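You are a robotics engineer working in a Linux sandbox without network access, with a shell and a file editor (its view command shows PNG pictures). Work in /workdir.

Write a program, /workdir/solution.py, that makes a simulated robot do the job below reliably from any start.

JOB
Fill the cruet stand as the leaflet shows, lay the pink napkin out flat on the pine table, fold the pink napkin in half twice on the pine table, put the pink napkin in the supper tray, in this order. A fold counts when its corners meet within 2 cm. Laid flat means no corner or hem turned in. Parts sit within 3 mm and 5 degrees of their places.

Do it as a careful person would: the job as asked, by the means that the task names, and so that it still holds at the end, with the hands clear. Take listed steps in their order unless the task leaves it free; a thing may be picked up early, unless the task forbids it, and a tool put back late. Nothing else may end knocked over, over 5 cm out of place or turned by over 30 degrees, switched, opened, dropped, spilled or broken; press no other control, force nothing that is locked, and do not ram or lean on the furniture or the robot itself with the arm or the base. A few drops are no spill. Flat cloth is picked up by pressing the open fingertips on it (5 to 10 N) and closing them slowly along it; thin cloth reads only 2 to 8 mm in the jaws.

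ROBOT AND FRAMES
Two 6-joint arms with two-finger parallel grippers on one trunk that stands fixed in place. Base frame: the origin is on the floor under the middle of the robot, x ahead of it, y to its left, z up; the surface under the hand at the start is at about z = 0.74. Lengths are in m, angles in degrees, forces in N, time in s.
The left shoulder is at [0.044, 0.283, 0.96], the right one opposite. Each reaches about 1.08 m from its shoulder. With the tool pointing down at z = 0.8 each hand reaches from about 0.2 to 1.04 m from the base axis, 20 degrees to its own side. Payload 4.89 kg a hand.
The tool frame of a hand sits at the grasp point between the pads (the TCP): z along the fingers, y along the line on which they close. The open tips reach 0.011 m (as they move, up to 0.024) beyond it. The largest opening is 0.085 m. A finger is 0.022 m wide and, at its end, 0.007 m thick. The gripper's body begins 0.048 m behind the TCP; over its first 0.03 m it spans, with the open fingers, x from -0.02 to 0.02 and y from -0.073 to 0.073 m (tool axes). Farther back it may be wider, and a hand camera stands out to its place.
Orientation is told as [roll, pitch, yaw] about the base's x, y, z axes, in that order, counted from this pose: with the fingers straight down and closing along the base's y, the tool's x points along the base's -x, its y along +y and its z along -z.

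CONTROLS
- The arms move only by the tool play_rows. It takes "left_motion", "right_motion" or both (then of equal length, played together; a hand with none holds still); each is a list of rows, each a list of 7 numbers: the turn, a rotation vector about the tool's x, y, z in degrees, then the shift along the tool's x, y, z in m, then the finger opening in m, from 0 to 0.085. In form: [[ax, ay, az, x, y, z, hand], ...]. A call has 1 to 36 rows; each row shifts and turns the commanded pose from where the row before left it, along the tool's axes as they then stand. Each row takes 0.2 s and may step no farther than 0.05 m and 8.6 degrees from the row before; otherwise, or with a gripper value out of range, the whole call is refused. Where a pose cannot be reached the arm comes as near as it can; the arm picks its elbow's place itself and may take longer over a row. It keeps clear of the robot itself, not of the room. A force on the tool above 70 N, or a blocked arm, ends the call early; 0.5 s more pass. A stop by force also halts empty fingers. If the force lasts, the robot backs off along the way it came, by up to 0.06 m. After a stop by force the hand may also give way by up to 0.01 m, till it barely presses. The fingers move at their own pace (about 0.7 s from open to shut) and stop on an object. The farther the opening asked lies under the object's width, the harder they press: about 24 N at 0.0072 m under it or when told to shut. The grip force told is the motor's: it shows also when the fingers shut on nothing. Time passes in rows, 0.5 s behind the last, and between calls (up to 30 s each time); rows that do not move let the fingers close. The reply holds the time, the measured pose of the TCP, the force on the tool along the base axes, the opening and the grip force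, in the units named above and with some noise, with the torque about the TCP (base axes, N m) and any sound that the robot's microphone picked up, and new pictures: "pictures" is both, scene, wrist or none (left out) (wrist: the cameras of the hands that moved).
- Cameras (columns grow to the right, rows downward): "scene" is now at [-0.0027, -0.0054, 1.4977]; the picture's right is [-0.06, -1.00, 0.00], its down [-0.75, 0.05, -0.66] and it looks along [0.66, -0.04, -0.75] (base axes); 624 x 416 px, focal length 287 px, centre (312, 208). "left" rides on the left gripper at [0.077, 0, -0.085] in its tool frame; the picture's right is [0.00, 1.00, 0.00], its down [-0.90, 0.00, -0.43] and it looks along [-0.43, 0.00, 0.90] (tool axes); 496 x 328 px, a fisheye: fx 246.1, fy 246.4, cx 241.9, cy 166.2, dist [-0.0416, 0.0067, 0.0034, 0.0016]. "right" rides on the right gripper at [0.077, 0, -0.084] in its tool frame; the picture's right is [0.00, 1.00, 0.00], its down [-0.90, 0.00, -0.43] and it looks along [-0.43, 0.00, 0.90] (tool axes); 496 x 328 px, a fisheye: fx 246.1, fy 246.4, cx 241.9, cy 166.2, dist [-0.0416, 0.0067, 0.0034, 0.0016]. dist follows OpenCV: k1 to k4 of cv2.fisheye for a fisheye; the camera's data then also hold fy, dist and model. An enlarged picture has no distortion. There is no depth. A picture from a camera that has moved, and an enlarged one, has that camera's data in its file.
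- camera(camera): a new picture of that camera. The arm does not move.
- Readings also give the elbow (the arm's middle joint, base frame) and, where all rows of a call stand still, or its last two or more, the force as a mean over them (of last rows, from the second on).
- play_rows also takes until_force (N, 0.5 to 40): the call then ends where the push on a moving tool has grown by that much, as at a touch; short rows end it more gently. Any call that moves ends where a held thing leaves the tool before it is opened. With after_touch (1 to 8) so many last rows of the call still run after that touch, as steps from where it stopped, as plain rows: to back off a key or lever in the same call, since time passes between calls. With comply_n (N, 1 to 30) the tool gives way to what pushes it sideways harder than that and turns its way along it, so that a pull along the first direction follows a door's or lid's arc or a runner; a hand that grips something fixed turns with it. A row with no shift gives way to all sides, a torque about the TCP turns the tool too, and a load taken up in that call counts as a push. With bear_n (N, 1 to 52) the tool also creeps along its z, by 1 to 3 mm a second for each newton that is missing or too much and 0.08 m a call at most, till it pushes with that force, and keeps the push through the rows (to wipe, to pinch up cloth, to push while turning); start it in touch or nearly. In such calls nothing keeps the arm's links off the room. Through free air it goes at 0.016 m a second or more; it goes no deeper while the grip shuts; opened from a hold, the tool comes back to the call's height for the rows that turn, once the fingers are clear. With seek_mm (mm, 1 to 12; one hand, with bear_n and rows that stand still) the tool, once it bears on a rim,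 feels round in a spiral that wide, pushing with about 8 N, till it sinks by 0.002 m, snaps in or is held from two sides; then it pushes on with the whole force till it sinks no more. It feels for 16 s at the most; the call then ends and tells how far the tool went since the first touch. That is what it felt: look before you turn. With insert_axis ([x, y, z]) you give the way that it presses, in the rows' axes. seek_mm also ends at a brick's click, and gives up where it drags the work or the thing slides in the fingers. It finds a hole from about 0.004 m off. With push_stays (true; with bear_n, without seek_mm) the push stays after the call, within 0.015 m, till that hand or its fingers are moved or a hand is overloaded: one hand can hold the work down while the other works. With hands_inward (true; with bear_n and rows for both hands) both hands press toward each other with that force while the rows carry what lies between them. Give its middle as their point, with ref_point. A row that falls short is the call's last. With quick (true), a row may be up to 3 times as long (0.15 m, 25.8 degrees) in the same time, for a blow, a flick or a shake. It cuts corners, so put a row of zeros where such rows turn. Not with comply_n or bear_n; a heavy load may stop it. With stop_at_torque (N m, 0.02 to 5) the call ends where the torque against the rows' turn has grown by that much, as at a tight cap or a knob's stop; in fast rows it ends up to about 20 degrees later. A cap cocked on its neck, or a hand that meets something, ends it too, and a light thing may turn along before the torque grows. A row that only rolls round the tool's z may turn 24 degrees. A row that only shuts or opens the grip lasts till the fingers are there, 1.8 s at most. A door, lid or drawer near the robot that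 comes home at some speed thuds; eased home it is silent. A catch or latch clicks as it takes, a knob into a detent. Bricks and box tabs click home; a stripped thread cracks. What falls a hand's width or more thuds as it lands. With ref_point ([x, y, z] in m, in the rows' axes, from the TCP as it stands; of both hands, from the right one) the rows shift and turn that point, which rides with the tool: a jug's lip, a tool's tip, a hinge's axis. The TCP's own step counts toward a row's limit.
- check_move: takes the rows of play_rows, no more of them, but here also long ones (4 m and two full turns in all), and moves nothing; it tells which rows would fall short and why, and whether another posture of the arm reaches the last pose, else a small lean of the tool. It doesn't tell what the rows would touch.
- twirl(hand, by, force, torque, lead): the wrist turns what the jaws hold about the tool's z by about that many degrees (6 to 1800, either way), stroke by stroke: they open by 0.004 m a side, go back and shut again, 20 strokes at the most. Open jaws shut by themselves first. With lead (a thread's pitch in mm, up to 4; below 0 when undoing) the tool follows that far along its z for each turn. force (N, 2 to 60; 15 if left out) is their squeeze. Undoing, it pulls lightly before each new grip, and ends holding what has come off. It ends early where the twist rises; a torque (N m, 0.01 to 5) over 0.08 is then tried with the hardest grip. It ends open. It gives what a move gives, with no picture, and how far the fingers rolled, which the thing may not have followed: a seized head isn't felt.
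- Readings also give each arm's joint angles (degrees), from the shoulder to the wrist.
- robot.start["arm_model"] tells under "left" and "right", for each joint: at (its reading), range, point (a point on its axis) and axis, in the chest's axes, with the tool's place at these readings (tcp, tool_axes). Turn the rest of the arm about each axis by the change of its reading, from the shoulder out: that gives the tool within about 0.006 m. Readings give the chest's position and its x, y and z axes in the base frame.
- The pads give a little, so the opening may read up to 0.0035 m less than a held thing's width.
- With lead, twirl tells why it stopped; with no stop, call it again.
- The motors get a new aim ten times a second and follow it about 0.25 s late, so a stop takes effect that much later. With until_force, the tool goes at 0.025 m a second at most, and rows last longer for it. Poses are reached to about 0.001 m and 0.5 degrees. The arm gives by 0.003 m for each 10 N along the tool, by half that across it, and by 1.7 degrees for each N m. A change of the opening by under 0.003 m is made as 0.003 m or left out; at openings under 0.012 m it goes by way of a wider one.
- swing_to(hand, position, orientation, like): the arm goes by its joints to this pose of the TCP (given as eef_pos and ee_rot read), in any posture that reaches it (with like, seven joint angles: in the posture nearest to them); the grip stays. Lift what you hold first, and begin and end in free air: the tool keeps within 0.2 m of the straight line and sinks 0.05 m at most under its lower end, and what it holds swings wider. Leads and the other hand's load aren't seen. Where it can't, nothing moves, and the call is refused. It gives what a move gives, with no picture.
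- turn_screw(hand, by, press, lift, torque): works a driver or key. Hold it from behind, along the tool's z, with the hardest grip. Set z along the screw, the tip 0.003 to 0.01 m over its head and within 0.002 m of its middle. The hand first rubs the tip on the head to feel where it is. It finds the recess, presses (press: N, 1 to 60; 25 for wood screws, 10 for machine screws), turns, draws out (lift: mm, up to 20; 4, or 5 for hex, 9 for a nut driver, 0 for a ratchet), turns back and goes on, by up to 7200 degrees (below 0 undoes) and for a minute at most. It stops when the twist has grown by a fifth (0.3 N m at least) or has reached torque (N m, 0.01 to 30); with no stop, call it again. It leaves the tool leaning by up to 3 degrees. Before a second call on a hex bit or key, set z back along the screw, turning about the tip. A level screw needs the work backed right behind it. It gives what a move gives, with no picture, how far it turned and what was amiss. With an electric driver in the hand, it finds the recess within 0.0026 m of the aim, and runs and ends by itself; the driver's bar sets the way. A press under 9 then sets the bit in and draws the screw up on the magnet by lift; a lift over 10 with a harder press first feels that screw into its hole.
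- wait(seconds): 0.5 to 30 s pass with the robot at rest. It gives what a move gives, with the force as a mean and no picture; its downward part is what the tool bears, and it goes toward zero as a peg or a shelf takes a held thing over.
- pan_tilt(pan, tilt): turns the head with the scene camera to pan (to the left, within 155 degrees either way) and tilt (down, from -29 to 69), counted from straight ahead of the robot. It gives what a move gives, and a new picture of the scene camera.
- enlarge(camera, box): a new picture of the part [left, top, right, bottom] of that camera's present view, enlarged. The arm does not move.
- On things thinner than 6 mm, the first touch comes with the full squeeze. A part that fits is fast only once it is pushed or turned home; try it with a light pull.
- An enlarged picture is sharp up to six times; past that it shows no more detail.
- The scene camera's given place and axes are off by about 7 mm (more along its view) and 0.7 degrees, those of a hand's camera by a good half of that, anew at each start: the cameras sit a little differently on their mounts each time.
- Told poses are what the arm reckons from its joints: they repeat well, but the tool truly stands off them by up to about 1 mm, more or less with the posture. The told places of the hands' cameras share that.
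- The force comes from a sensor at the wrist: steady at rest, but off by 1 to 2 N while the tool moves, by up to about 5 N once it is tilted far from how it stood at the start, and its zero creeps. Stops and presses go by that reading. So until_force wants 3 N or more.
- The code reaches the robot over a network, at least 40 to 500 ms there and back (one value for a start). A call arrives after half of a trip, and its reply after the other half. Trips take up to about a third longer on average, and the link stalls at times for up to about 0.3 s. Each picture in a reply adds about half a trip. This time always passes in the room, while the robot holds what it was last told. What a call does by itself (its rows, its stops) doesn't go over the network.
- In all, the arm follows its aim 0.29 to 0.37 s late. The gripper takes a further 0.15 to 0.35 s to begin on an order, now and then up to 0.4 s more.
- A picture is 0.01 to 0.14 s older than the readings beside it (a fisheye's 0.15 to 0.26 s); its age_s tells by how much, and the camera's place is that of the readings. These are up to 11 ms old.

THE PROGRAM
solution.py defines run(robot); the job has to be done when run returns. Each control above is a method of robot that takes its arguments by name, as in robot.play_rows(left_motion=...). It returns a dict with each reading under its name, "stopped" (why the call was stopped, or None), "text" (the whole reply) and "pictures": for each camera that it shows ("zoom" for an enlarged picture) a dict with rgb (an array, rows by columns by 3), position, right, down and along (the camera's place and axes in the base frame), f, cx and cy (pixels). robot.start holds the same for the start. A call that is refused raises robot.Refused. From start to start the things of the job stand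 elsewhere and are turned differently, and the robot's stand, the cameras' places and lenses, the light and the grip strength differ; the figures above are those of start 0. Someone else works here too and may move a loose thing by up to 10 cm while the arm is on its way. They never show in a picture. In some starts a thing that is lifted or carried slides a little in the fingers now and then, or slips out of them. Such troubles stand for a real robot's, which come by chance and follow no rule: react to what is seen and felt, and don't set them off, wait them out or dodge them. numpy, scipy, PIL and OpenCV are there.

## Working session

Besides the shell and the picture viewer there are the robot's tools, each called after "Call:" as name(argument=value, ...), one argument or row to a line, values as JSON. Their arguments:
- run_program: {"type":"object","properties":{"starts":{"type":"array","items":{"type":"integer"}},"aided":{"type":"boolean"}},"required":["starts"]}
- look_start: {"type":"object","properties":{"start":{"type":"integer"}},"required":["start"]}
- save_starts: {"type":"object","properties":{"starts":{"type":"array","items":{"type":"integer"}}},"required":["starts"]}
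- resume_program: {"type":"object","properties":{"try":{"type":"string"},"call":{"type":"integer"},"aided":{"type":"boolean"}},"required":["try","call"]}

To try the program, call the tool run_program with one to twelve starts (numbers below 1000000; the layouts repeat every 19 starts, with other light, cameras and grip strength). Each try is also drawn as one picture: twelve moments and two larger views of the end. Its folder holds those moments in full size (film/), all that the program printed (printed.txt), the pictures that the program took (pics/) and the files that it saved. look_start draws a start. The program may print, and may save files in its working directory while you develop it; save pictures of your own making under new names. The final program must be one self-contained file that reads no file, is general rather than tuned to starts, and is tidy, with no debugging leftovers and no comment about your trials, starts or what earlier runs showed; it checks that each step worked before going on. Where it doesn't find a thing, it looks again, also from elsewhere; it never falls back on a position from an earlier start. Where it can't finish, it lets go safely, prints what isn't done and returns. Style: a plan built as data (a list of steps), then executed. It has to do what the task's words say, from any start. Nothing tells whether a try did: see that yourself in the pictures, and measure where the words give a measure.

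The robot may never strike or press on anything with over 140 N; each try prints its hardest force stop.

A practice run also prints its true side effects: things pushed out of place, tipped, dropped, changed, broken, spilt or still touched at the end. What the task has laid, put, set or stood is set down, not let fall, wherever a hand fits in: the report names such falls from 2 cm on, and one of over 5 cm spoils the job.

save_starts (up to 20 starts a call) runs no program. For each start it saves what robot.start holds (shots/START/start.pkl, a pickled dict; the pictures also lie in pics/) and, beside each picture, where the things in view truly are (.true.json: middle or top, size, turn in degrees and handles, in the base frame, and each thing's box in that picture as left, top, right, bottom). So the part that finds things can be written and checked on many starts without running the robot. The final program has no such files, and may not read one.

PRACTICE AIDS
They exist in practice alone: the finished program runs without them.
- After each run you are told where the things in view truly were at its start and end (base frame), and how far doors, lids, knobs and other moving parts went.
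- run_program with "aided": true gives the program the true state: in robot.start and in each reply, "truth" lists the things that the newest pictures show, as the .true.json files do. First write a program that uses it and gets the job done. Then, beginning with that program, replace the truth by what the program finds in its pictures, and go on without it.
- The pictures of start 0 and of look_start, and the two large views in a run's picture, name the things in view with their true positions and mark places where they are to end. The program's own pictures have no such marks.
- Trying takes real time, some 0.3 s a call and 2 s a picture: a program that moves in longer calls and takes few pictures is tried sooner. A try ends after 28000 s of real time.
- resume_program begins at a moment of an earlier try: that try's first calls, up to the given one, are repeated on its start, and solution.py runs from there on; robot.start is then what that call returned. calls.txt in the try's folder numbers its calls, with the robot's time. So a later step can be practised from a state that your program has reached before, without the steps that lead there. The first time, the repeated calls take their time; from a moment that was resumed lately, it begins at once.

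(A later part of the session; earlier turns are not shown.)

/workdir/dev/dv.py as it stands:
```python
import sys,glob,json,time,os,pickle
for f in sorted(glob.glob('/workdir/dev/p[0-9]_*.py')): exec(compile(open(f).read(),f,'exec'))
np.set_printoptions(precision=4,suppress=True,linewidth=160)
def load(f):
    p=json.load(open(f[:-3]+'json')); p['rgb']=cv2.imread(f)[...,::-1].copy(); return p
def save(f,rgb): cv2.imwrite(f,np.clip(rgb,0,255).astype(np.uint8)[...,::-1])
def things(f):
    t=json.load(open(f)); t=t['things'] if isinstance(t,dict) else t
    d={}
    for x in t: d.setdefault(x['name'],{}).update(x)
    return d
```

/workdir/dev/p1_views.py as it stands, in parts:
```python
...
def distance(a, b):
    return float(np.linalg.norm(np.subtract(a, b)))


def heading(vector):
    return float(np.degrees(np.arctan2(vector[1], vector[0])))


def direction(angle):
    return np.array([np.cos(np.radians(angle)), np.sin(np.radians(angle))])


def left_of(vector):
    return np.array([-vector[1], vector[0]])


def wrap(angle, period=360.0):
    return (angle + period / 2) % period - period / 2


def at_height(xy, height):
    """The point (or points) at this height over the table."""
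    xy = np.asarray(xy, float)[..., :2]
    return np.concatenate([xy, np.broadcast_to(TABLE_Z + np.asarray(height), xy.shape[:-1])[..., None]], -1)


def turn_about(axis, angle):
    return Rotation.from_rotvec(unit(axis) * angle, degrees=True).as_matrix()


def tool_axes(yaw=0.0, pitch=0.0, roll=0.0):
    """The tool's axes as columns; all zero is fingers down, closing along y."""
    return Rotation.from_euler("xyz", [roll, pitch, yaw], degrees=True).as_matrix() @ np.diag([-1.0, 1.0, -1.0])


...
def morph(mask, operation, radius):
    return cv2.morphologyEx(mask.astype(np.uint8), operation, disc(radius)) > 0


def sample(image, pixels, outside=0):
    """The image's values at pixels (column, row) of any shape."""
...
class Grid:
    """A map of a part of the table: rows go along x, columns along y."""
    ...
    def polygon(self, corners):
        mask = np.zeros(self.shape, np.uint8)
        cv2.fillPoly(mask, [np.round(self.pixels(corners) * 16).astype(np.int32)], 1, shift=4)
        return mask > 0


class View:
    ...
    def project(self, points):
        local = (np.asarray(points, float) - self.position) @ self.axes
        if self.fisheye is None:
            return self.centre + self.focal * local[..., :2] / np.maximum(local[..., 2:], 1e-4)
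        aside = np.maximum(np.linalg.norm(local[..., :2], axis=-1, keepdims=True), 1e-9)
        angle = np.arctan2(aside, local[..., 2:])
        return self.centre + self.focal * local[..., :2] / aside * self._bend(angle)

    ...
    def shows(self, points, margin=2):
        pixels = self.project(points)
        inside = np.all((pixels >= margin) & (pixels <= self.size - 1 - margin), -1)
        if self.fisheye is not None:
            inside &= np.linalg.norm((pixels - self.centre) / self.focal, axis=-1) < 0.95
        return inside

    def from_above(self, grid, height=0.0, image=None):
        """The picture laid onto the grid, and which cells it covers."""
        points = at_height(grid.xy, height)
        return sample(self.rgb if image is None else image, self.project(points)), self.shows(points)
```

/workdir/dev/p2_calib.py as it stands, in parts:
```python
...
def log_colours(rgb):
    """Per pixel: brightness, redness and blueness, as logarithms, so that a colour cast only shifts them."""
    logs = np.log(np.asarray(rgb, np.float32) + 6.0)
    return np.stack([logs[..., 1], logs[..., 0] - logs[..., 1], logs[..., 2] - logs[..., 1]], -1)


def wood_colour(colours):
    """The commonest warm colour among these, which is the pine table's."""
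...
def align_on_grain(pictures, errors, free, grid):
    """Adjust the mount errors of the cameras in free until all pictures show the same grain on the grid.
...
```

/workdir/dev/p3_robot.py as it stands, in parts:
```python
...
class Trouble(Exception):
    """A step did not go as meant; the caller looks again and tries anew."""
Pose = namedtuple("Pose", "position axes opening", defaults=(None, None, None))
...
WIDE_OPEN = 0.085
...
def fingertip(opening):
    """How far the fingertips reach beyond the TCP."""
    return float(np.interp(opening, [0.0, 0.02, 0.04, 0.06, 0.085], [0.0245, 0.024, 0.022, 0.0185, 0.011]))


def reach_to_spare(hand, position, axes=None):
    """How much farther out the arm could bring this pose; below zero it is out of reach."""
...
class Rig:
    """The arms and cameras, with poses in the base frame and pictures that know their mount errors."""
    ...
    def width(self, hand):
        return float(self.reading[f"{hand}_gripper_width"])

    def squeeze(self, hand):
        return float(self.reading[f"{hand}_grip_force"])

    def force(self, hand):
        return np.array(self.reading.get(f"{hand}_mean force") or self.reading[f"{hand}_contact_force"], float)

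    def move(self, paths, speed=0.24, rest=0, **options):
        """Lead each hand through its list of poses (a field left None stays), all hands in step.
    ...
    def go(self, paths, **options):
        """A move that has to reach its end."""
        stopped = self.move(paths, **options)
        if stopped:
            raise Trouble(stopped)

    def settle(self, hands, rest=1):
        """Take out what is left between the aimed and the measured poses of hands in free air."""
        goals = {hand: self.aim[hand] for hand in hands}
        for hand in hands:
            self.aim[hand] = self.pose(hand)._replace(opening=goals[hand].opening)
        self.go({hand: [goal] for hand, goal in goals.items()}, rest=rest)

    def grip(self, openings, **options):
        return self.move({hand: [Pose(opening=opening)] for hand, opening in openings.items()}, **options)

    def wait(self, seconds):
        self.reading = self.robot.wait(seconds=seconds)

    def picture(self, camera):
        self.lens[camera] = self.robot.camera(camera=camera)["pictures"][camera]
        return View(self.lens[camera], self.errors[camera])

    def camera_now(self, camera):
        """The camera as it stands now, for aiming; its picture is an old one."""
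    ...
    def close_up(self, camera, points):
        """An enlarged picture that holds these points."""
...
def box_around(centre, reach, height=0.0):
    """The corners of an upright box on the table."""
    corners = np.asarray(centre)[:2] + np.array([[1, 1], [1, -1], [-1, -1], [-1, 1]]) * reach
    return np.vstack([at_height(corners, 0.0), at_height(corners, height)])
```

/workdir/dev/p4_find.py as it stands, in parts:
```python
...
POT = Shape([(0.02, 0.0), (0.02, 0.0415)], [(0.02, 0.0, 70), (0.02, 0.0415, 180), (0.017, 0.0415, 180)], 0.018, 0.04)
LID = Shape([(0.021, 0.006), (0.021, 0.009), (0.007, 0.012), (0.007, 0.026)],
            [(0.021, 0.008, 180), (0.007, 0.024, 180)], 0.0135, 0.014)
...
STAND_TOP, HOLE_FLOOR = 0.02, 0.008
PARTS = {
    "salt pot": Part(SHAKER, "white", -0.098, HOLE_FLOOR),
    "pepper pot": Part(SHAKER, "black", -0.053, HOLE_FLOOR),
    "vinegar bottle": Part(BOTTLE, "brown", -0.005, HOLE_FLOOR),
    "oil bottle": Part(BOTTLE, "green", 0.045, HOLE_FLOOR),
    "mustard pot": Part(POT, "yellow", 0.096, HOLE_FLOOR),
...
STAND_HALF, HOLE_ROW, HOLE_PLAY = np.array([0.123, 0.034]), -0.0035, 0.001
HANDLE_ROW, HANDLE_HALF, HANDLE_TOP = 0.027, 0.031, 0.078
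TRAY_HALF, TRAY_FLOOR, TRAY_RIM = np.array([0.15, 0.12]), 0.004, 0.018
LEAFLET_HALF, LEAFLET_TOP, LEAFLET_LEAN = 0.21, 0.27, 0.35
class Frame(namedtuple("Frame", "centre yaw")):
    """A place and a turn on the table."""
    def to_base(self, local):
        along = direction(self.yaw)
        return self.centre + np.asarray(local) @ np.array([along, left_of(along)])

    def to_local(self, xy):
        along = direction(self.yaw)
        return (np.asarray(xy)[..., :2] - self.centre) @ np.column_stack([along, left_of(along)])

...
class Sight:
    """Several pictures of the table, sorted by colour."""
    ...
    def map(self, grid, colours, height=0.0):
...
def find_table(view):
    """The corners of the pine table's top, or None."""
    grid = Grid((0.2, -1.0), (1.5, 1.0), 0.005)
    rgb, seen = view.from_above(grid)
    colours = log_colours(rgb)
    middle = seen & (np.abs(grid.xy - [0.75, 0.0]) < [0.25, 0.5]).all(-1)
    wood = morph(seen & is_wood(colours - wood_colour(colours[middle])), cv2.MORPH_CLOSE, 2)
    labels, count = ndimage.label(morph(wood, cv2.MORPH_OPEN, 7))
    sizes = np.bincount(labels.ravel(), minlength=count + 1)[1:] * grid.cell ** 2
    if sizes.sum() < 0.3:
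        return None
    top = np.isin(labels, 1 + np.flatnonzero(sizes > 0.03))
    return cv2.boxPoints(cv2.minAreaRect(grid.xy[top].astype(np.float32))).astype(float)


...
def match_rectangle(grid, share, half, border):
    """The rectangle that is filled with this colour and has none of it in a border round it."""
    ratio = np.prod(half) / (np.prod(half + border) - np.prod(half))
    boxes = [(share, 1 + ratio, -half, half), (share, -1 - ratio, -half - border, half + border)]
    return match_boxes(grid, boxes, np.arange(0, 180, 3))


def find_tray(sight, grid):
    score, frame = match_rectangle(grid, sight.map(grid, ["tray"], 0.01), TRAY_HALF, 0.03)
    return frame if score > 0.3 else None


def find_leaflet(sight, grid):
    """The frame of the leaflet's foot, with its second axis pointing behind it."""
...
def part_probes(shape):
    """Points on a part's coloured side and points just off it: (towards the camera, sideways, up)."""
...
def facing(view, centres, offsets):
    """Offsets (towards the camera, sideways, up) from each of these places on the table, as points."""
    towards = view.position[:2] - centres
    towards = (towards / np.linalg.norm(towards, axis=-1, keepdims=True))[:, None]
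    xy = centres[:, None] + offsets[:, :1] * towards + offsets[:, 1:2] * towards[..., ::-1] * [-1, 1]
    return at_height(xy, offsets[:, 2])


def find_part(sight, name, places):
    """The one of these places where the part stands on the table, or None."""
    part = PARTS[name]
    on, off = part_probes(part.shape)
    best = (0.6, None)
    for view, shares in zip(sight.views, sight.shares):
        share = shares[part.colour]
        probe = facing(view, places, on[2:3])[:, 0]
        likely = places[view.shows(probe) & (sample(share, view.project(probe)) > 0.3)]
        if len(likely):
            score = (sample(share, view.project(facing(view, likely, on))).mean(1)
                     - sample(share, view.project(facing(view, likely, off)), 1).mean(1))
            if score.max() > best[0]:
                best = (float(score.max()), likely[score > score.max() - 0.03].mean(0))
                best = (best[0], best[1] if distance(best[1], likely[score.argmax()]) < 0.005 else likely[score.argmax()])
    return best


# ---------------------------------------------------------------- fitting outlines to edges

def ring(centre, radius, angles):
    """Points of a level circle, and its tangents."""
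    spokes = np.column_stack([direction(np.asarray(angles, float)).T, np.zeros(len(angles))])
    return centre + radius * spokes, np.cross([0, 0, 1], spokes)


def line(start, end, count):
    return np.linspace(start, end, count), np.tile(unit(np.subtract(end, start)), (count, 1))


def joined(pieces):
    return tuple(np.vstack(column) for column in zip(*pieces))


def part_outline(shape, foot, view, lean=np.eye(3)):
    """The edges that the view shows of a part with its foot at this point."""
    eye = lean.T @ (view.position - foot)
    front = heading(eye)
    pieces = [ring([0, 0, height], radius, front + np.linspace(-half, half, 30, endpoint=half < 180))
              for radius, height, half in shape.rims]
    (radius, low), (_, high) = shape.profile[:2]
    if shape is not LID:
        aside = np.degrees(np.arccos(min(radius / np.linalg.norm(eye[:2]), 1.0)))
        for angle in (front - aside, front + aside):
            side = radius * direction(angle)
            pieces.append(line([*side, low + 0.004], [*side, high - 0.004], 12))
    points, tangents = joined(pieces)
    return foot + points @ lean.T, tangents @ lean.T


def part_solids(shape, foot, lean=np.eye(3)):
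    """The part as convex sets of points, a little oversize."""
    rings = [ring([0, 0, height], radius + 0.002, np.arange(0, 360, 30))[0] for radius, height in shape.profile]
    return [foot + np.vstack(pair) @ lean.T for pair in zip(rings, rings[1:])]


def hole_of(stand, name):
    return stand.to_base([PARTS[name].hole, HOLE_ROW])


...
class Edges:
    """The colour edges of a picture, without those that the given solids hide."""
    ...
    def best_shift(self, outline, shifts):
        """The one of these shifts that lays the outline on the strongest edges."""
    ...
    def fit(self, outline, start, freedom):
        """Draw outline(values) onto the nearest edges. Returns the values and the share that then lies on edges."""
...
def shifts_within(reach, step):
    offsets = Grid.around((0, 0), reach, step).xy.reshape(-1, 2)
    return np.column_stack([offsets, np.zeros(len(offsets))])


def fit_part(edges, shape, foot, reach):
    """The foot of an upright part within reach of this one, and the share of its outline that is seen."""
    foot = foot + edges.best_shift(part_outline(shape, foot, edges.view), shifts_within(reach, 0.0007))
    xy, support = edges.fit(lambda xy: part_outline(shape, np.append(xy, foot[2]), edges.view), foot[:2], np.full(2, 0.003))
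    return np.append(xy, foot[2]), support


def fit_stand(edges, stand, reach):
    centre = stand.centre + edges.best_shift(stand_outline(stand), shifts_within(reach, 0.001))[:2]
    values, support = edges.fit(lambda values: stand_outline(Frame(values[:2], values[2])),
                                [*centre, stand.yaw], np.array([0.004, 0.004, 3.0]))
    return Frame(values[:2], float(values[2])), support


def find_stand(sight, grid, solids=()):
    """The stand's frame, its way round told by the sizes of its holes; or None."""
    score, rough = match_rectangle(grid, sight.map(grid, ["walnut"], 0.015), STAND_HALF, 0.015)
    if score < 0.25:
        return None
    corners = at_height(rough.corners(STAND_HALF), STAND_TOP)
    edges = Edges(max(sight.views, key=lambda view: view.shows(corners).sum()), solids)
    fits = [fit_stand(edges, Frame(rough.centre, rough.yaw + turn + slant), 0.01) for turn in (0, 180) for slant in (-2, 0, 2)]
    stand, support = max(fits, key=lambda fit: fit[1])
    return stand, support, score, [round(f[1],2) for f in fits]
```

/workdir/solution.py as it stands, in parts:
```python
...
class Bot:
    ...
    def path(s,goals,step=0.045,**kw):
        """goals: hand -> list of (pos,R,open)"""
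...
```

View /workdir/tmp/a.png

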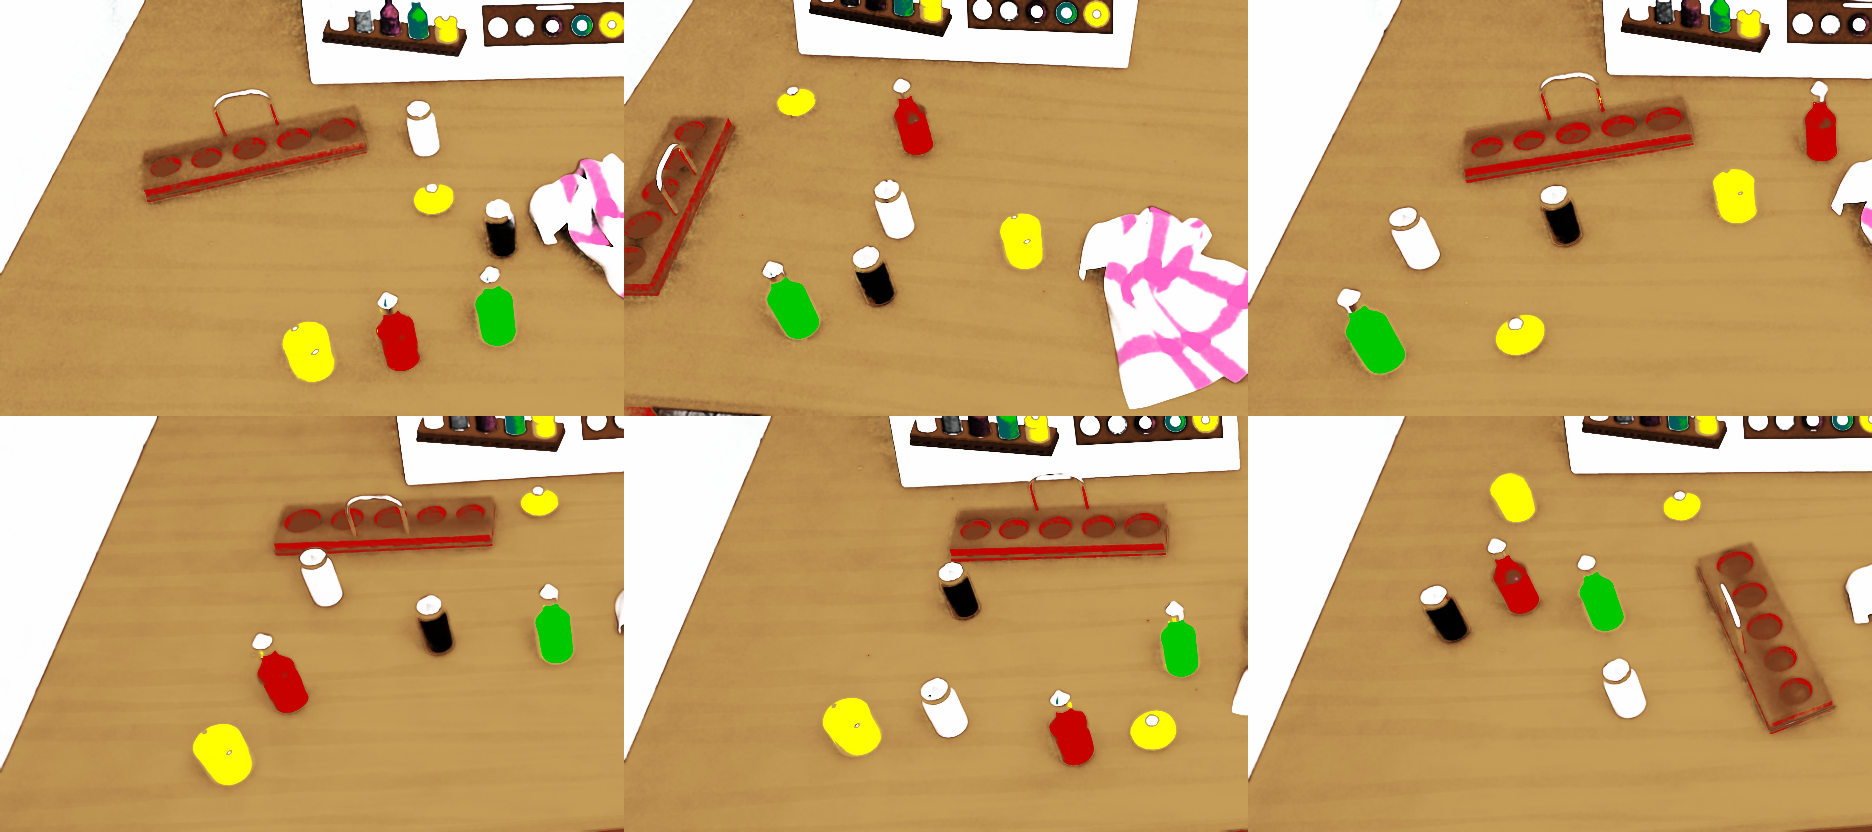

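```bash
cd /workdir; python3 - <<'E'
import re
s=open('dev/p4_find.py').read()
s=s.replace('''    """The corners of the pine table's top, or None."""''','''    """The frame of the pine table's top, or None. Its near edge merges with the apron, so the far one counts."""''')
s=s.replace('''    return cv2.boxPoints(cv2.minAreaRect(grid.xy[top].astype(np.float32))).astype(float)
''','''    centre, size, angle = cv2.minAreaRect(grid.xy[top].astype(np.float32))
    yaw = wrap(angle + (90 if size[0] > size[1] else 0), 180)
    return Frame(np.array(centre) + direction(yaw) * (min(size) / 2 - TABLE_HALF[0] - 0.01), yaw)
''')
s=s.replace('''TRAY_HALF, TRAY_FLOOR''','''TABLE_HALF = np.array([0.34, 0.64])
TRAY_HALF, TRAY_FLOOR''')
a=s.index('def find_part('); b=s.index('# ---------------------------------------------------------------- fitting outl')
s=s[:a]+'''def find_part(sight, name, places):
    """The one of these places where the part stands on the table, or None."""
    part = PARTS[name]
    on, off = part_probes(part.shape)
    best, found = 0.55, None
    for view, shares in zip(sight.views, sight.shares):
        share = shares[part.colour]
        probe = facing(view, places, on[2:3])[:, 0]
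        likely = places[view.shows(probe) & (sample(share, view.project(probe)) > 0.3)]
        if len(likely):
            score = (sample(share, view.project(facing(view, likely, on))).mean(1)
                     - sample(share, view.project(facing(view, likely, off)), 1).mean(1))
            if score.max() > best:
                near = np.linalg.norm(likely - likely[score.argmax()], axis=1) < 0.008
                best, found = score.max(), likely[near & (score > score.max() - 0.05)].mean(0)
    return found


def cloth_mask(sight, grid, height=0.0, allowed=True):
    """The patch of the map that the napkin covers: the pale one with the most pink in it."""
    pink = sight.map(grid, ["pink"], height)
    pale = allowed & (pink + sight.map(grid, ["white"], height) > 0.5)
    labels, count = ndimage.label(morph(pale, cv2.MORPH_CLOSE, 0.003 / grid.cell))
    amounts = ndimage.sum(pink, labels, np.arange(1, count + 1)) * grid.cell ** 2
    if not count or amounts.max() < 0.0005:
        return None
    return ndimage.binary_fill_holes(labels == 1 + amounts.argmax())


'''+s[b:]
s=s.replace('''def part_outline(shape, foot, view, lean=np.eye(3)):
    """The edges that the view shows of a part with its foot at this point."""''','''def part_outline(shape, foot, view, lean=np.eye(3), sunk=0.0):
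    """The edges that the view shows of a part with its foot at this point, so far sunk into a hole."""''')
s=s.replace('''    points, tangents = joined(pieces)
    return foot + points @ lean.T, tangents @ lean.T''','''    points, tangents = joined(pieces)
    shown = points[:, 2] >= sunk
    return foot + points[shown] @ lean.T, tangents[shown] @ lean.T''')
a=s.index('def fit_part('); b=s.index('def fit_stand(')
s=s[:a]+'''def fit_part(edges, shape, foot, reach, sunk=0.0):
    """The foot of an upright part within reach of this one, and the share of its outline that is seen."""

    def outline(xy):
        return part_outline(shape, np.append(xy, foot[2]), edges.view, sunk=sunk)

    start = foot[:2] + edges.best_shift(outline(foot[:2]), shifts_within(reach, 0.0007))[:2]
    xy, support = edges.fit(outline, start, np.full(2, 0.003))
    return np.append(xy, foot[2]), support


'''+s[b:]
a=s.index('def find_stand(')
s=s[:a]+'''def find_stand(sight, grid, allowed, contents):
    """The stand's frame, its way round told by the sizes of its holes; or None. contents(stand) is what stands in it."""
    share = sight.map(grid, ["walnut", "brown"], 0.015) * allowed
    for _ in range(3):
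        _, rough = match_rectangle(grid, share, STAND_HALF, 0.015)
        corners = at_height(rough.corners(STAND_HALF + 0.01), STAND_TOP)
        view = max(sight.views, key=lambda view: view.shows(corners).sum())
        fits = []
        for turn in (0, 180):
            edges = Edges(view, contents(Frame(rough.centre, rough.yaw + turn)))
            fits += [fit_stand(edges, Frame(rough.centre, rough.yaw + turn + slant), 0.014) for slant in (-4, 0, 4)]
        stand, support = max(fits, key=lambda fit: fit[1])
        if support > 0.55:
            return stand
        share = share * ~grid.polygon(rough.corners(STAND_HALF * 0.7))
    return None
'''
open('dev/p4_find.py','w').write(s)
E
cat > dev/p5_scene.py <<'E'


# ---------------------------------------------------------------- the hand among the things

def box_corners(x, y, z):
    return np.array(list(itertools.product(x, y, z)), float)


def hand_boxes(opening):
    """Fingers, gripper, camera and wrist as boxes in the tool's frame: ranges of x, y and z."""
    tip, gap = fingertip(opening), opening / 2
    fingers = [((-half, half), (side * gap, side * (gap + thick)), reach) for side in (-1, 1)
               for half, thick, reach in ((0.011, 0.0075, (tip - 0.038, tip)), (0.014, 0.03, (-0.045, tip - 0.036)))]
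    span = 0.056 + 0.2 * opening
    return fingers + [((-0.02, 0.02), (-span, span), (-0.078, -0.045)), ((-0.04, 0.04), (-0.063, 0.063), (-0.15, -0.078)),
                      ((0.04, 0.1), (-0.022, 0.022), (-0.12, -0.068)), ((-0.05, 0.05), (-0.05, 0.05), (-0.3, -0.15))]


def finger_solids(pose):
    """What of the hand its own camera sees, a little oversize."""
    boxes = [box_corners(*box) for box in hand_boxes(pose.opening)[:5]]
    return [pose.position + (box + 0.0015 * np.sign(box - box.mean(0))) @ pose.axes.T for box in boxes]


def hand_points(pose):
    """Points on the hand's underside."""
    points = [box_corners(np.linspace(*x, int(abs(x[1] - x[0]) / 0.012) + 2), np.linspace(*y, int(abs(y[1] - y[0]) / 0.012) + 2), z[1:])
              for x, y, z in hand_boxes(pose.opening)]
    return pose.position + np.vstack(points) @ pose.axes.T


def room_left(points, posts):
    """The least gap between the points and upright posts, each (x, y, radius, top over the table)."""
    posts = posts[np.all((posts[:, :2] > points[:, :2].min(0) - 0.1) & (posts[:, :2] < points[:, :2].max(0) + 0.1), 1)]
    aside = np.linalg.norm(points[:, None, :2] - posts[:, :2], axis=-1) - posts[:, 2]
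    return float(np.min(np.maximum(aside, points[:, 2:] - TABLE_Z - posts[:, 3]), initial=0.06))


def posts_at(places, radius, top):
    places = np.reshape(places, (-1, 2))
    return np.column_stack([places, np.full(len(places), radius), np.full(len(places), top)])


def yaw_of(axes):
    return heading(left_of(-axes[:2, 1]))


class Scene:
    """What is known of the table and the things on it."""

    def __init__(self, rig):
        self.rig = rig
        self.table = self.grid = self.wood = self.sight = None
        self.leaflet = self.tray = self.stand = None
        self.loose = {}
        self.seated = []
        self.cloth = np.empty((0, 2))

    def foot_in(self, stand, name):
        return at_height(hole_of(stand, name), PARTS[name].seat)

    def contents(self, stand):
        """What stands up from the stand, as solids."""
        handle = [at_height(stand.to_base(box_corners(u, (HANDLE_ROW - 0.004, HANDLE_ROW + 0.004), [0])[:, :2].repeat(2, 0)), np.tile(h, 4))
                  for u, h in (((-0.035, -0.027), (STAND_TOP, HANDLE_TOP)), ((0.027, 0.035), (STAND_TOP, HANDLE_TOP)),
                               ((-0.033, 0.033), (HANDLE_TOP - 0.012, HANDLE_TOP + 0.002)))]
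        return handle + [solid for name in self.seated for solid in part_solids(PARTS[name].shape, self.foot_in(stand, name))]

    def posts(self, without=(), cloth=True):
        """All that stands on the table, as posts."""
        posts = [posts_at(self.cloth if cloth else [], 0.008, 0.04)]
        feet = {name: at_height(xy, 0.0) for name, xy in self.loose.items()}
        if self.stand:
            feet.update({name: self.foot_in(self.stand, name) for name in self.seated})
            block = box_corners(np.linspace(-0.115, 0.115, 17), (-0.026, 0.0, 0.026), [0])[:, :2]
            handle = np.linspace([-HANDLE_HALF, HANDLE_ROW], [HANDLE_HALF, HANDLE_ROW], 11)
            posts += [posts_at(self.stand.to_base(block), 0.011, STAND_TOP), posts_at(self.stand.to_base(handle), 0.0035, HANDLE_TOP)]
        for name, foot in feet.items():
            if name not in without:
                posts += [posts_at(foot[:2], radius, foot[2] - TABLE_Z + height) for radius, height in PARTS[name].shape.profile[1:]]
        if self.tray:
            corners = self.tray.corners(TRAY_HALF - 0.005)
            posts += [posts_at(np.linspace(a, b, 24), 0.007, TRAY_RIM) for a, b in zip(corners, np.roll(corners, 1, 0))]
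        if self.leaflet:
            for top in np.linspace(0.03, LEAFLET_TOP, 7):
                row = np.linspace([-LEAFLET_HALF, LEAFLET_LEAN * top], [LEAFLET_HALF, LEAFLET_LEAN * top], 22)
                posts.append(posts_at(self.leaflet.to_base(row), 0.012, top))
            posts.append(posts_at(self.leaflet.to_base(box_corners((-0.17, 0.0, 0.17), (0.14, 0.18), [0])[:, :2]), 0.05, LEAFLET_TOP))
        return np.vstack(posts)

    def is_open_table(self, xy, margin=0.0):
        """Which places lie on the table's top and not behind the leaflet, as the scene camera sees it."""
        inside = np.all(np.abs(self.table.to_local(xy)) < TABLE_HALF - margin, -1)
        if self.leaflet:
            camera = self.leaflet.to_local(self.rig.camera_now("scene").position)
            local = self.leaflet.to_local(xy)
            crossing = camera[0] + (local[..., 0] - camera[0]) * -camera[1] / np.maximum(local[..., 1] - camera[1], 1e-3)
            inside &= ~((local[..., 1] > -0.005 - margin) & (np.abs(crossing) < LEAFLET_HALF + 0.02 + margin))
        return inside

    def travel(self, goals, load=0.0):
        """Bring hands to poses over the table, round the leaflet; load is how far what they hold hangs under the TCP."""
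        posts = self.posts()
        paths = {}
        for hand, goal in goals.items():
            start = self.rig.aim[hand]
            goal = Pose(*(old if new is None else new for old, new in zip(start, goal)))
            halfway = turn_about([0, 0, 1], (yaw_of(goal.axes) - yaw_of(start.axes)) / 2) @ start.axes
            top = max(start.position[2], goal.position[2])

            def route(back):
                ends = [np.append(pose.position[:2], top) for pose in (start, goal)]
                ends = [end if reach_to_spare(hand, end, pose.axes) > 0.003 else pose.position for end, pose in zip(ends, (start, goal))]
                middle = np.append((ends[0] + ends[1])[:2] / 2 - [back, 0.0], top)
                return [Pose(ends[0], start.axes, start.opening), Pose(middle, halfway, goal.opening),
                        Pose(ends[1], goal.axes, goal.opening), goal]

            def room(path):
                between = [a._replace(position=a.position + part * (b.position - a.position), axes=(a, b)[part > 0.5].axes)
                           for a, b in zip(path[:2], path[1:3]) for part in (0.2, 0.4, 0.6, 0.8, 1.0)][:-1]
                return min(room_left(np.vstack([hand_points(pose), pose.position - [0, 0, load]]), posts) for pose in between)

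            paths[hand] = max((route(back) for back in (0.0, 0.08, 0.16, 0.3)), key=lambda path: min(room(path), 0.015))
        self.rig.go(paths)

    def park(self, hands=HANDS):
        """Take the hands out of the scene camera's view of the table."""
        places = {hand: np.array([0.4, 0.54 * SIDE[hand], 1.1]) for hand in hands}
        away = [hand for hand in hands if distance(self.rig.pose(hand).position, places[hand]) > 0.02]
        if away:
            self.rig.go({hand: [Pose(np.append(self.rig.aim[hand].position[:2], max(self.rig.aim[hand].position[2], TABLE_Z + 0.16)))] for hand in away})
            self.travel({hand: Pose(places[hand], tool_axes()) for hand in away})

    def find_table(self):
        self.park()
        for pan, tilt in ((None, None), (0, 46), (0, 35), (20, 46), (-20, 46)):
            if pan is not None:
                self.rig.turn_head(pan, tilt)
            view = self.rig.picture("scene")
            self.table = find_table(view)
            if self.table and view.shows(at_height(self.table.corners(TABLE_HALF), 0.0), 8).all():
                break
        if not self.table:
            raise Trouble("the pine table is not in sight")
        corners = self.table.corners(TABLE_HALF)
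        self.grid = Grid(corners.min(0), corners.max(0), 0.004)

    def calibrate(self):
        """Learn how the cameras sit on their mounts, from pictures of the table's grain out of many poses."""
        rig, pictures = self.rig, {hand: [] for hand in HANDS}
        for yaw, height, ahead in ((0, 0.28, -0.14), (70, 0.21, -0.11), (0, 0.16, -0.09), (-70, 0.21, -0.17)):
            self.travel({hand: Pose(at_height(self.table.to_base([ahead, 0.05 + 0.27 * SIDE[hand]]), height),
                                    tool_axes(yaw, 10), WIDE_OPEN) for hand in HANDS})
            rig.wait(0.5)
            for hand in HANDS:
                pictures[hand].append((hand, rig.picture(hand).picture))
        self.park()
        overhead = [("scene", view.picture) for view in self.scene_views()]
        corners = self.table.corners(TABLE_HALF - 0.01)
        grid = Grid(corners.min(0), corners.max(0), 0.002)
        for hand in HANDS:
            rig.errors, _ = align_on_grain(pictures[hand], rig.errors, [hand], grid)
        rig.errors, agreement = align_on_grain(pictures["left"] + pictures["right"] + overhead, rig.errors, [*HANDS, "scene"], grid)
        if agreement < 0.8:
            raise Trouble("the cameras' pictures of the table do not agree")

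    def scene_views(self):
        return [self.rig.close_up("scene", box_around(self.table.to_base([0.0, across]), (TABLE_HALF[0], 0.24), 0.05))
                for across in (0.42, 0.0, -0.42)]

    def look_over(self):
        """Find all things anew with the scene camera."""
        self.park()
        views = self.scene_views()
        self.wood = wood_colour(log_colours(views[1].from_above(self.grid)[0]))
        self.take_in(Sight(views))

    def take_in(self, sight):
        self.sight = sight
        self.leaflet = find_leaflet(sight, self.grid) or self.leaflet
        allowed = self.is_open_table(self.grid.xy)
        self.tray = find_tray(sight, self.grid)
        self.stand = find_stand(sight, self.grid, allowed, self.contents)
        places = Grid(self.grid.low, self.grid.xy[-1, -1], 0.002).xy.reshape(-1, 2)
        places = places[self.is_open_table(places)]
        found = {name: find_part(sight, name, places) for name in PARTS if name not in self.seated}
        self.loose = {name: xy for name, xy in found.items() if xy is not None}
        cloth = cloth_mask(sight, self.grid, 0.015, allowed)
        self.cloth = np.empty((0, 2)) if cloth is None else self.grid.xy[::3, ::3][cloth[::3, ::3]]
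        for xy in self.loose.values():
            self.cloth = self.cloth[np.linalg.norm(self.cloth - xy, axis=1) > 0.03]


def survey(scene):
    scene.find_table()
    scene.calibrate()
    scene.look_over()
E
cat > dev/p6_cruet.py <<'E'


# ---------------------------------------------------------------- filling the stand

LOOK_HEIGHT, CARRY_HEIGHT = 0.155, 0.122
GRIP_PLAY, RELEASE_PLAY = 0.02, 0.008
Hold = namedtuple("Hold", "hand foot lean")


def grip_pose(shape, foot, yaw, pitch, play):
    axes = tool_axes(yaw, pitch)
    tips = foot + [0, 0, shape.tips + 0.011 * abs(np.sin(np.radians(pitch)))]
    return Pose(tips - axes[:, 2] * fingertip(shape.held), axes, shape.held + play)


def best_grip(hand, shape, foot, pitch, play, posts):
    """(merit, pose) of the way round to hold a part at this place that leaves the hand the most room."""
    options = [(-1.0, None)]
    for yaw in range(-120, 121, 10):
        pose = grip_pose(shape, foot, yaw, pitch, play)
        raised = pose.position + [0, 0, CARRY_HEIGHT + 0.01]
        if reach_to_spare(hand, raised, pose.axes) > 0.004:
            room = room_left(hand_points(pose), posts)
            options.append((min(room, 0.008) + 0.1 * min(room, 0.025) - 1e-5 * abs(yaw) - 2e-4 * abs(pitch), pose))
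    return max(options, key=lambda option: option[0])


def choose_grip(scene, name):
    """The hand, its lean and its pose for taking the part, such that it can also set it into the stand."""
    shape, posts = PARTS[name].shape, scene.posts(without=[name])
    options = []
    for hand, pitch in itertools.product(HANDS, (0, -15, -28)):
        take, pose = best_grip(hand, shape, at_height(scene.loose[name], 0.0), pitch, GRIP_PLAY, posts)
        put, _ = best_grip(hand, shape, scene.foot_in(scene.stand, name), pitch, RELEASE_PLAY, scene.posts([name, "mustard pot"]))
        options.append((min(take, put), hand, pitch, pose))
        if options[-1][0] > 0.004:
            break
    merit, hand, pitch, pose = max(options, key=lambda option: option[0])
    if merit < -0.02:
        raise Trouble(f"no hand can reach both the {name} and its place")
    return hand, pitch, pose


def hand_edges(scene, hand, points, solids=()):
    """The edges in a close-up of these points from the hand's camera."""
    rig = scene.rig
    return Edges(rig.close_up(hand, points), [*finger_solids(rig.pose(hand)), *solids])


def take_part(scene, name):
    """Look at the part from close by, close the fingers on it and note how it sits in them."""
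    rig, shape = scene.rig, PARTS[name].shape
    height = shape.profile[-1][1]
    hand, pitch, pose = choose_grip(scene, name)
    foot = at_height(scene.loose[name], 0.0)
    scene.travel({hand: pose._replace(position=at_height(pose.position, LOOK_HEIGHT), opening=0.07)})
    rig.wait(0.5)
    seen, support = fit_part(hand_edges(scene, hand, box_around(foot, 0.04, height)), shape, foot, 0.012)
    note("look", name, seen, support)
    if support < 0.65:
        raise Trouble(f"the {name} is not where it was")
    pose = pose._replace(position=pose.position + seen - foot)
    foot, scene.loose[name] = seen, seen[:2]
    above = pose.position + [0, 0, height - shape.tips + 0.008]
    rig.go({hand: [pose._replace(position=at_height(above, LOOK_HEIGHT))]})
    rig.go({hand: [Pose(np.maximum(above, at_height(above, 0.13)))]})
    if rig.move({hand: [pose]}, until_force=4):
        raise Trouble(f"the fingers met something on their way down to the {name}")
    rig.grip({hand: 0.0})
    rig.go({hand: [Pose()]})
    note("grip", name, rig.width(hand), rig.squeeze(hand))
    if abs(rig.width(hand) - shape.held + 0.001) > 0.004:
        raise Trouble(f"the fingers did not close on the {name}")
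    seen, support = fit_part(hand_edges(scene, hand, box_around(foot, 0.03, height)), shape, foot, 0.003)
    pose = rig.pose(hand)
    note("held", name, seen, support, pose.axes.T @ (seen - pose.position))
    foot = seen if support > 0.5 else foot
    del scene.loose[name]
    return Hold(hand, pose.axes.T @ (foot - pose.position), pose.axes.T), pitch


def held_part(rig, hold):
    """The held part's foot and axes in the base frame."""
    pose = rig.pose(hold.hand)
    return pose.position + pose.axes @ hold.foot, pose.axes @ hold.lean


def review_hold(scene, name, hold):
    """See whether the part has slid or swung between the fingers."""
    rig, shape = scene.rig, PARTS[name].shape
    pose = rig.pose(hold.hand)
    foot, lean = held_part(rig, hold)
    edges = hand_edges(scene, hold.hand, np.vstack(part_solids(shape, foot, lean) + [foot - [0, 0, 0.02]]))
    pivot = foot + lean[:, 2] * (shape.tips + 0.01)

    def moved(values):
        swing = turn_about(pose.axes[:, 1], values[2])
        return pivot + swing @ (foot - pivot) + pose.axes[:, [0, 2]] @ values[:2], swing @ lean

    def outline(values):
        new_foot, new_lean = moved(values)
        return part_outline(shape, new_foot, edges.view, new_lean)

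    values, support = edges.fit(outline, np.zeros(3), np.array([0.002, 0.003, 4.0]))
    note("review", name, values * [1000, 1000, 1], support)
    return hold


def sight_hole(scene, name, hold):
    """Where the held part's foot is to go, as the hand's camera sees it now."""
    rig = scene.rig
    solids = part_solids(PARTS[name].shape, *held_part(rig, hold))
    if PARTS[name].shape is LID:
        pot = scene.foot_in(scene.stand, "mustard pot")
        edges = hand_edges(scene, hold.hand, box_around(pot, 0.035, 0.05), solids)
        seen, support = fit_part(edges, POT, pot, 0.004, STAND_TOP)
        goal = at_height(seen, PARTS[name].seat)
    else:
        near = scene.stand.to_base([np.clip(PARTS[name].hole, -0.04, 0.04), 0.0])
        region = at_height(Frame(near, scene.stand.yaw).corners((0.095, 0.045)), STAND_TOP)
        edges = hand_edges(scene, hold.hand, region, solids + scene.contents(scene.stand))
        stand, support = fit_stand(edges, scene.stand, 0.005)
        scene.stand = stand if support > 0.5 else scene.stand
        goal = scene.foot_in(scene.stand, name)
    note("hole", name, goal, scene.stand.yaw, support)
    return goal if support > 0.5 else None


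def set_part(scene, name, hold, pitch):
    """Carry the held part over its place and lower it until it stands there."""
    rig, part, hand = scene.rig, PARTS[name], hold.hand
    rim = STAND_TOP if part.shape is not LID else part.seat + 0.006
    _, pose = best_grip(hand, part.shape, scene.foot_in(scene.stand, name), pitch, RELEASE_PLAY, scene.posts(["mustard pot"] if part.shape is LID else []))

    def holding(foot):
        return Pose(foot - pose.axes @ hold.foot, pose.axes)

    rig.go({hand: [Pose(rig.aim[hand].position + [0, 0, CARRY_HEIGHT])]}, speed=0.15)
    scene.travel({hand: holding(at_height(hole_of(scene.stand, name), CARRY_HEIGHT))}, load=hold.foot[2])
    rig.wait(0.5)
    hold = review_hold(scene, name, hold)
    goal = sight_hole(scene, name, hold)
    if goal is None:
        raise Trouble("the stand is not where it was")
    rig.go({hand: [holding(at_height(goal, CARRY_HEIGHT)), holding(at_height(goal, rim + 0.03))]}, speed=0.12)
    rig.settle([hand])
    hold = review_hold(scene, name, hold)
    again = sight_hole(scene, name, hold)
    goal = goal if again is None else again
    rig.go({hand: [holding(at_height(goal, rim + 0.005))]}, speed=0.06)
    rig.settle([hand])
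    stopped = rig.move({hand: [holding(goal - [0, 0, 0.005])]}, speed=0.01, until_force=4)
    note("down", name, stopped, held_part(rig, hold)[0] - goal, rig.force(hand))
    rig.grip({hand: part.shape.held + RELEASE_PLAY})
    rig.go({hand: [Pose()]})
    rig.go({hand: [Pose(at_height(rig.aim[hand].position, LOOK_HEIGHT + 0.01))]}, speed=0.12)
    rig.go({hand: [Pose(opening=0.07)]}, rest=2)
    edges = hand_edges(scene, hand, box_around(goal, 0.035, part.seat + part.shape.profile[-1][1]))
    seen, support = fit_part(edges, part.shape, goal, 0.005, STAND_TOP - part.seat)
    note("seated", name, seen - goal, support)
    scene.seated.append(name)


def seat_part(scene, name):
    if name not in scene.loose or not scene.stand:
        raise Trouble(f"the {name} or the stand is not in sight")
    hold, pitch = take_part(scene, name)
    set_part(scene, name, hold, pitch)
E
cat > dev/p9_plan.py <<'E'


# ---------------------------------------------------------------- the plan

Step = namedtuple("Step", "words action arguments", defaults=((),))

PLAN = [
    Step("look over the table", survey),
    *(Step(f"set the {name} in its place", seat_part, (name,)) for name in PARTS),
]


def run(robot):
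    scene = Scene(Rig(robot))
    for step in PLAN:
        for attempt in range(3):
            try:
                step.action(scene, *step.arguments)
                break
            except Trouble as trouble:
                print(f"{step.words}: {trouble}")
                scene.rig.grip({hand: 0.06 for hand in HANDS})
                scene.look_over()
    scene.park()
E
python3 - <<'E'
s=open('/workdir/dev/p3_robot.py').read()
s=s.replace('''    def picture(self, camera):''','''    def turn_head(self, pan, tilt):
        self.reading = self.robot.pan_tilt(pan=pan, tilt=tilt)
        self.lens["scene"] = self.reading["pictures"]["scene"]

    def picture(self, camera):''')
open('/workdir/dev/p3_robot.py','w').write(s)
E
cat > dev/dbg.py <<'E'


# ======== dev only
import time as _t, json as _j, pickle as _p, traceback as _tb
_log=open('log.txt','w'); _t0=_t.time(); _S={'clock':0,'n':0,'truth':{}}
np.set_printoptions(precision=4,suppress=True,linewidth=200)
def _f(x): return f'{x:.4g}' if isinstance(x,float) else str(x)
def note(*a):
    _log.write(f"[{_S['n']} {_t.time()-_t0:.0f}s sim{_S['clock']:.0f}] "+' '.join(_f(x) for x in a)+'\n'); _log.flush()
_print=print
def print(*a): note('PRINT',*a); _print(*a)
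def keep(name,rgb): cv2.imwrite(f"k{_S['n']:03d}_{name}.jpg",np.clip(rgb,0,255).astype(np.uint8)[...,::-1])
def truth(name): return _S['truth'].get(name)
def _take(r):
    t=r.get('truth')
    if t:
        for x in (t['things'] if isinstance(t,dict) else t): _S['truth'].setdefault(x['name'],{}).update(x)
class _Spy:
    def __init__(s,r): s._r=r; s.start=r.start; s.Refused=r.Refused; s._c=open('moves.txt','w'); _take(r.start); _j.dump(r.start.get('truth'),open('truth.json','w'))
    def __getattr__(s,k):
        def call(**kw):
            r=getattr(s._r,k)(**kw); _S['n']+=1; _S['clock']=r.get('clock',_S['clock']); _take(r)
            hs=[h for h in HANDS if h+'_motion' in kw or k=='wait']
            s._c.write(f"{_S['n']} t{_S['clock']} {k} "+' '.join(f'{a}={len(b) if a.endswith("motion") else b}' for a,b in kw.items())+' '+' '.join(f"{h[0].upper()} {r[h+'_eef_pos']} {r[h+'_ee_rot']} F{r[h+'_contact_force']} w{r[h+'_gripper_width']} g{r[h+'_grip_force']}" for h in hs)+f" {r.get('stopped') or ''}\n"); s._c.flush()
            if k=='play_rows' and 'last_text' not in _S: _S['last_text']=1; s._c.write(r['text']+'\n'+str(list(r))+'\n')
            if r.get('stopped') or 'sound' in r.get('text','').lower(): note('  stop',r.get('stopped'),[l for l in r['text'].split('\n') if 'sound' in l.lower()])
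            return r
        return call
_run=run
_init=Scene.__init__
def _init2(s,rig): _init(s,rig); _S['scene']=s
Scene.__init__=_init2
def run(robot):
    try: _run(_Spy(robot))
    except Exception: note('CRASH',_tb.format_exc()); _print('CRASH')
    s=_S['scene']; _p.dump(dict(errors=s.rig.errors,table=tuple(s.table),wood=s.wood),open('state.pkl','wb')); note('END')
E
cat > dev/mk.sh <<'E'
#!/bin/sh
cd /workdir; cat dev/p[0-9]_*.py dev/dbg.py "$@" > solution.py; python3 -c "import ast;ast.parse(open('/workdir/solution.py').read())"
E
chmod +x dev/mk.sh; dev/mk.sh; cat >> dev/dv.py <<'E'
def note(*a): print(*a)
def keep(name,rgb): save(f'/workdir/tmp/{name}.png',rgb)
E
python3 -m pyflakes solution.py 2>&1 | head
```

```text
python3.13: No module named pyflakes
```

Call:
run_program(
  starts=[0,1,6],
  aided=true,
)

```text
start 0: the program ran to its end; ended at 315 s after 185 calls; force stops 0; side effects: none; picture: runs/007_start0/film.png
truly, at the start (base frame, m): cruet stand middle [0.801, 0.15, 0.779], turned 98.0 degrees; salt pot middle [0.519, 0.144, 0.773], turned 45.0 degrees; pepper pot middle [0.678, 0.044, 0.773], turned 111.0 degrees; vinegar bottle middle [0.547, 0.269, 0.789], turned -36.0 degrees; oil bottle middle [0.704, 0.301, 0.789], turned 66.0 degrees; mustard pot middle [0.623, 0.156, 0.761], turned -88.0 degrees; mustard lid middle [0.73, 0.394, 0.753], turned -131.0 degrees; pink napkin middle [0.659, -0.098, 0.757], its own corners [[0.669, 0.0, 0.741], [0.736, -0.101, 0.741], [0.603, -0.222, 0.741], [0.529, -0.084, 0.741]], 27% lying open; pine table top [0.8, -0.07, 0.74], turned -90.0 degrees; supper tray top [0.721, -0.388, 0.744], turned -106.0 degrees; supper tray middle [0.721, -0.388, 0.749], turned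 -106.0 degrees
truly, at the end (base frame, m): cruet stand middle [0.801, 0.15, 0.779], turned 98.0 degrees; salt pot middle [0.817, 0.053, 0.781], turned 44.0 degrees; pepper pot middle [0.812, 0.096, 0.781], turned -19.0 degrees; vinegar bottle middle [0.804, 0.144, 0.797], turned -35.0 degrees; oil bottle middle [0.798, 0.194, 0.797], turned 126.0 degrees; mustard pot middle [0.791, 0.246, 0.769], turned -138.0 degrees; mustard lid middle [0.791, 0.245, 0.796], turned 149.0 degrees; pink napkin middle [0.659, -0.098, 0.757], its own corners [[0.669, 0.0, 0.741], [0.736, -0.101, 0.741], [0.603, -0.222, 0.741], [0.529, -0.084, 0.741]], 27% lying open; pine table top [0.8, -0.07, 0.74], turned -90.0 degrees; supper tray top [0.721, -0.388, 0.744], turned -106.0 degrees

start 1: the program ran to its end; ended at 268 s after 193 calls; force stops 0; side effects: none; picture: runs/007_start1/film.png
truly, at the start (base frame, m): cruet stand middle [0.809, 0.396, 0.779], turned -73.0 degrees; salt pot middle [0.82, 0.2, 0.773], turned -47.0 degrees; pepper pot middle [0.661, 0.102, 0.773], turned 53.0 degrees; vinegar bottle middle [0.523, 0.191, 0.789], turned -33.0 degrees; oil bottle middle [0.55, 0.1, 0.789], turned 84.0 degrees; mustard pot middle [0.515, 0.275, 0.761], turned -31.0 degrees; mustard lid middle [0.729, 0.181, 0.753], turned -131.0 degrees; pink napkin middle [0.683, -0.03, 0.759], its own corners [[0.666, 0.043, 0.741], [0.752, -0.042, 0.741], [0.634, -0.139, 0.741], [0.548, -0.072, 0.741]], 26% lying open; pine table top [0.8, -0.02, 0.74], turned -90.0 degrees; supper tray top [0.634, -0.378, 0.744], turned -89.0 degrees; supper tray middle [0.634, -0.378, 0.749], turned -89.0 degrees
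truly, at the end (base frame, m): cruet stand middle [0.808, 0.396, 0.779], turned -73.0 degrees; salt pot middle [0.808, 0.153, 0.756], turned -13.0 degrees; pepper pot middle [0.789, 0.447, 0.781], turned 123.0 degrees; vinegar bottle middle [0.803, 0.398, 0.797], turned -23.0 degrees; oil bottle middle [0.818, 0.351, 0.797], turned 153.0 degrees; mustard pot middle [0.833, 0.304, 0.769], turned -70.0 degrees; mustard lid middle [0.833, 0.304, 0.796], turned 159.0 degrees; pink napkin middle [0.683, -0.03, 0.759], its own corners [[0.666, 0.043, 0.741], [0.752, -0.042, 0.741], [0.634, -0.139, 0.741], [0.548, -0.072, 0.741]], 26% lying open; pine table top [0.8, -0.02, 0.74], turned -90.0 degrees; supper tray top [0.634, -0.378, 0.744], turned -89.0 degrees
set the salt pot in its place: stopped in row 5 (left hand): the held thing left the tool; the commanded pose is now the measured one
set the salt pot in its place: the salt pot is not where it was
set the salt pot in its place: the salt pot is not where it was

start 6: the program ran to its end; ended at 241 s after 185 calls; force stops 0; side effects: none; picture: runs/007_start6/film.png
truly, at the start (base frame, m): cruet stand middle [0.635, 0.605, 0.779], turned -177.0 degrees; salt pot middle [0.622, 0.341, 0.773], turned 23.0 degrees; pepper pot middle [0.533, 0.337, 0.773], turned -124.0 degrees; vinegar bottle middle [0.748, 0.352, 0.789], turned -137.0 degrees; oil bottle middle [0.49, 0.405, 0.789], turned -150.0 degrees; mustard pot middle [0.595, 0.198, 0.761], turned -23.0 degrees; mustard lid middle [0.804, 0.514, 0.753], turned 21.0 degrees; pink napkin middle [0.563, 0.046, 0.757], its own corners [[0.566, 0.133, 0.741], [0.643, 0.051, 0.741], [0.529, -0.07, 0.741], [0.421, 0.07, 0.741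]], 31% lying open; pine table top [0.75, 0.08, 0.74], turned -90.0 degrees; supper tray top [0.627, -0.288, 0.744], turned -67.0 degrees; supper tray middle [0.627, -0.288, 0.749], turned -67.0 degrees
truly, at the end (base frame, m): cruet stand middle [0.635, 0.605, 0.779], turned -177.0 degrees; salt pot middle [0.731, 0.614, 0.781], turned 27.0 degrees; pepper pot middle [0.686, 0.61, 0.781], turned -95.0 degrees; vinegar bottle middle [0.639, 0.609, 0.797], turned 143.0 degrees; oil bottle middle [0.589, 0.606, 0.797], turned -180.0 degrees; mustard pot middle [0.538, 0.603, 0.769], turned -83.0 degrees; mustard lid middle [0.538, 0.603, 0.796], turned 21.0 degrees; pink napkin middle [0.563, 0.046, 0.757], its own corners [[0.566, 0.133, 0.741], [0.643, 0.051, 0.741], [0.529, -0.07, 0.741], [0.421, 0.07, 0.741]], 31% lying open; pine table top [0.75, 0.08, 0.74], turned -90.0 degrees; supper tray top [0.627, -0.288, 0.744], turned -67.0 degrees
```

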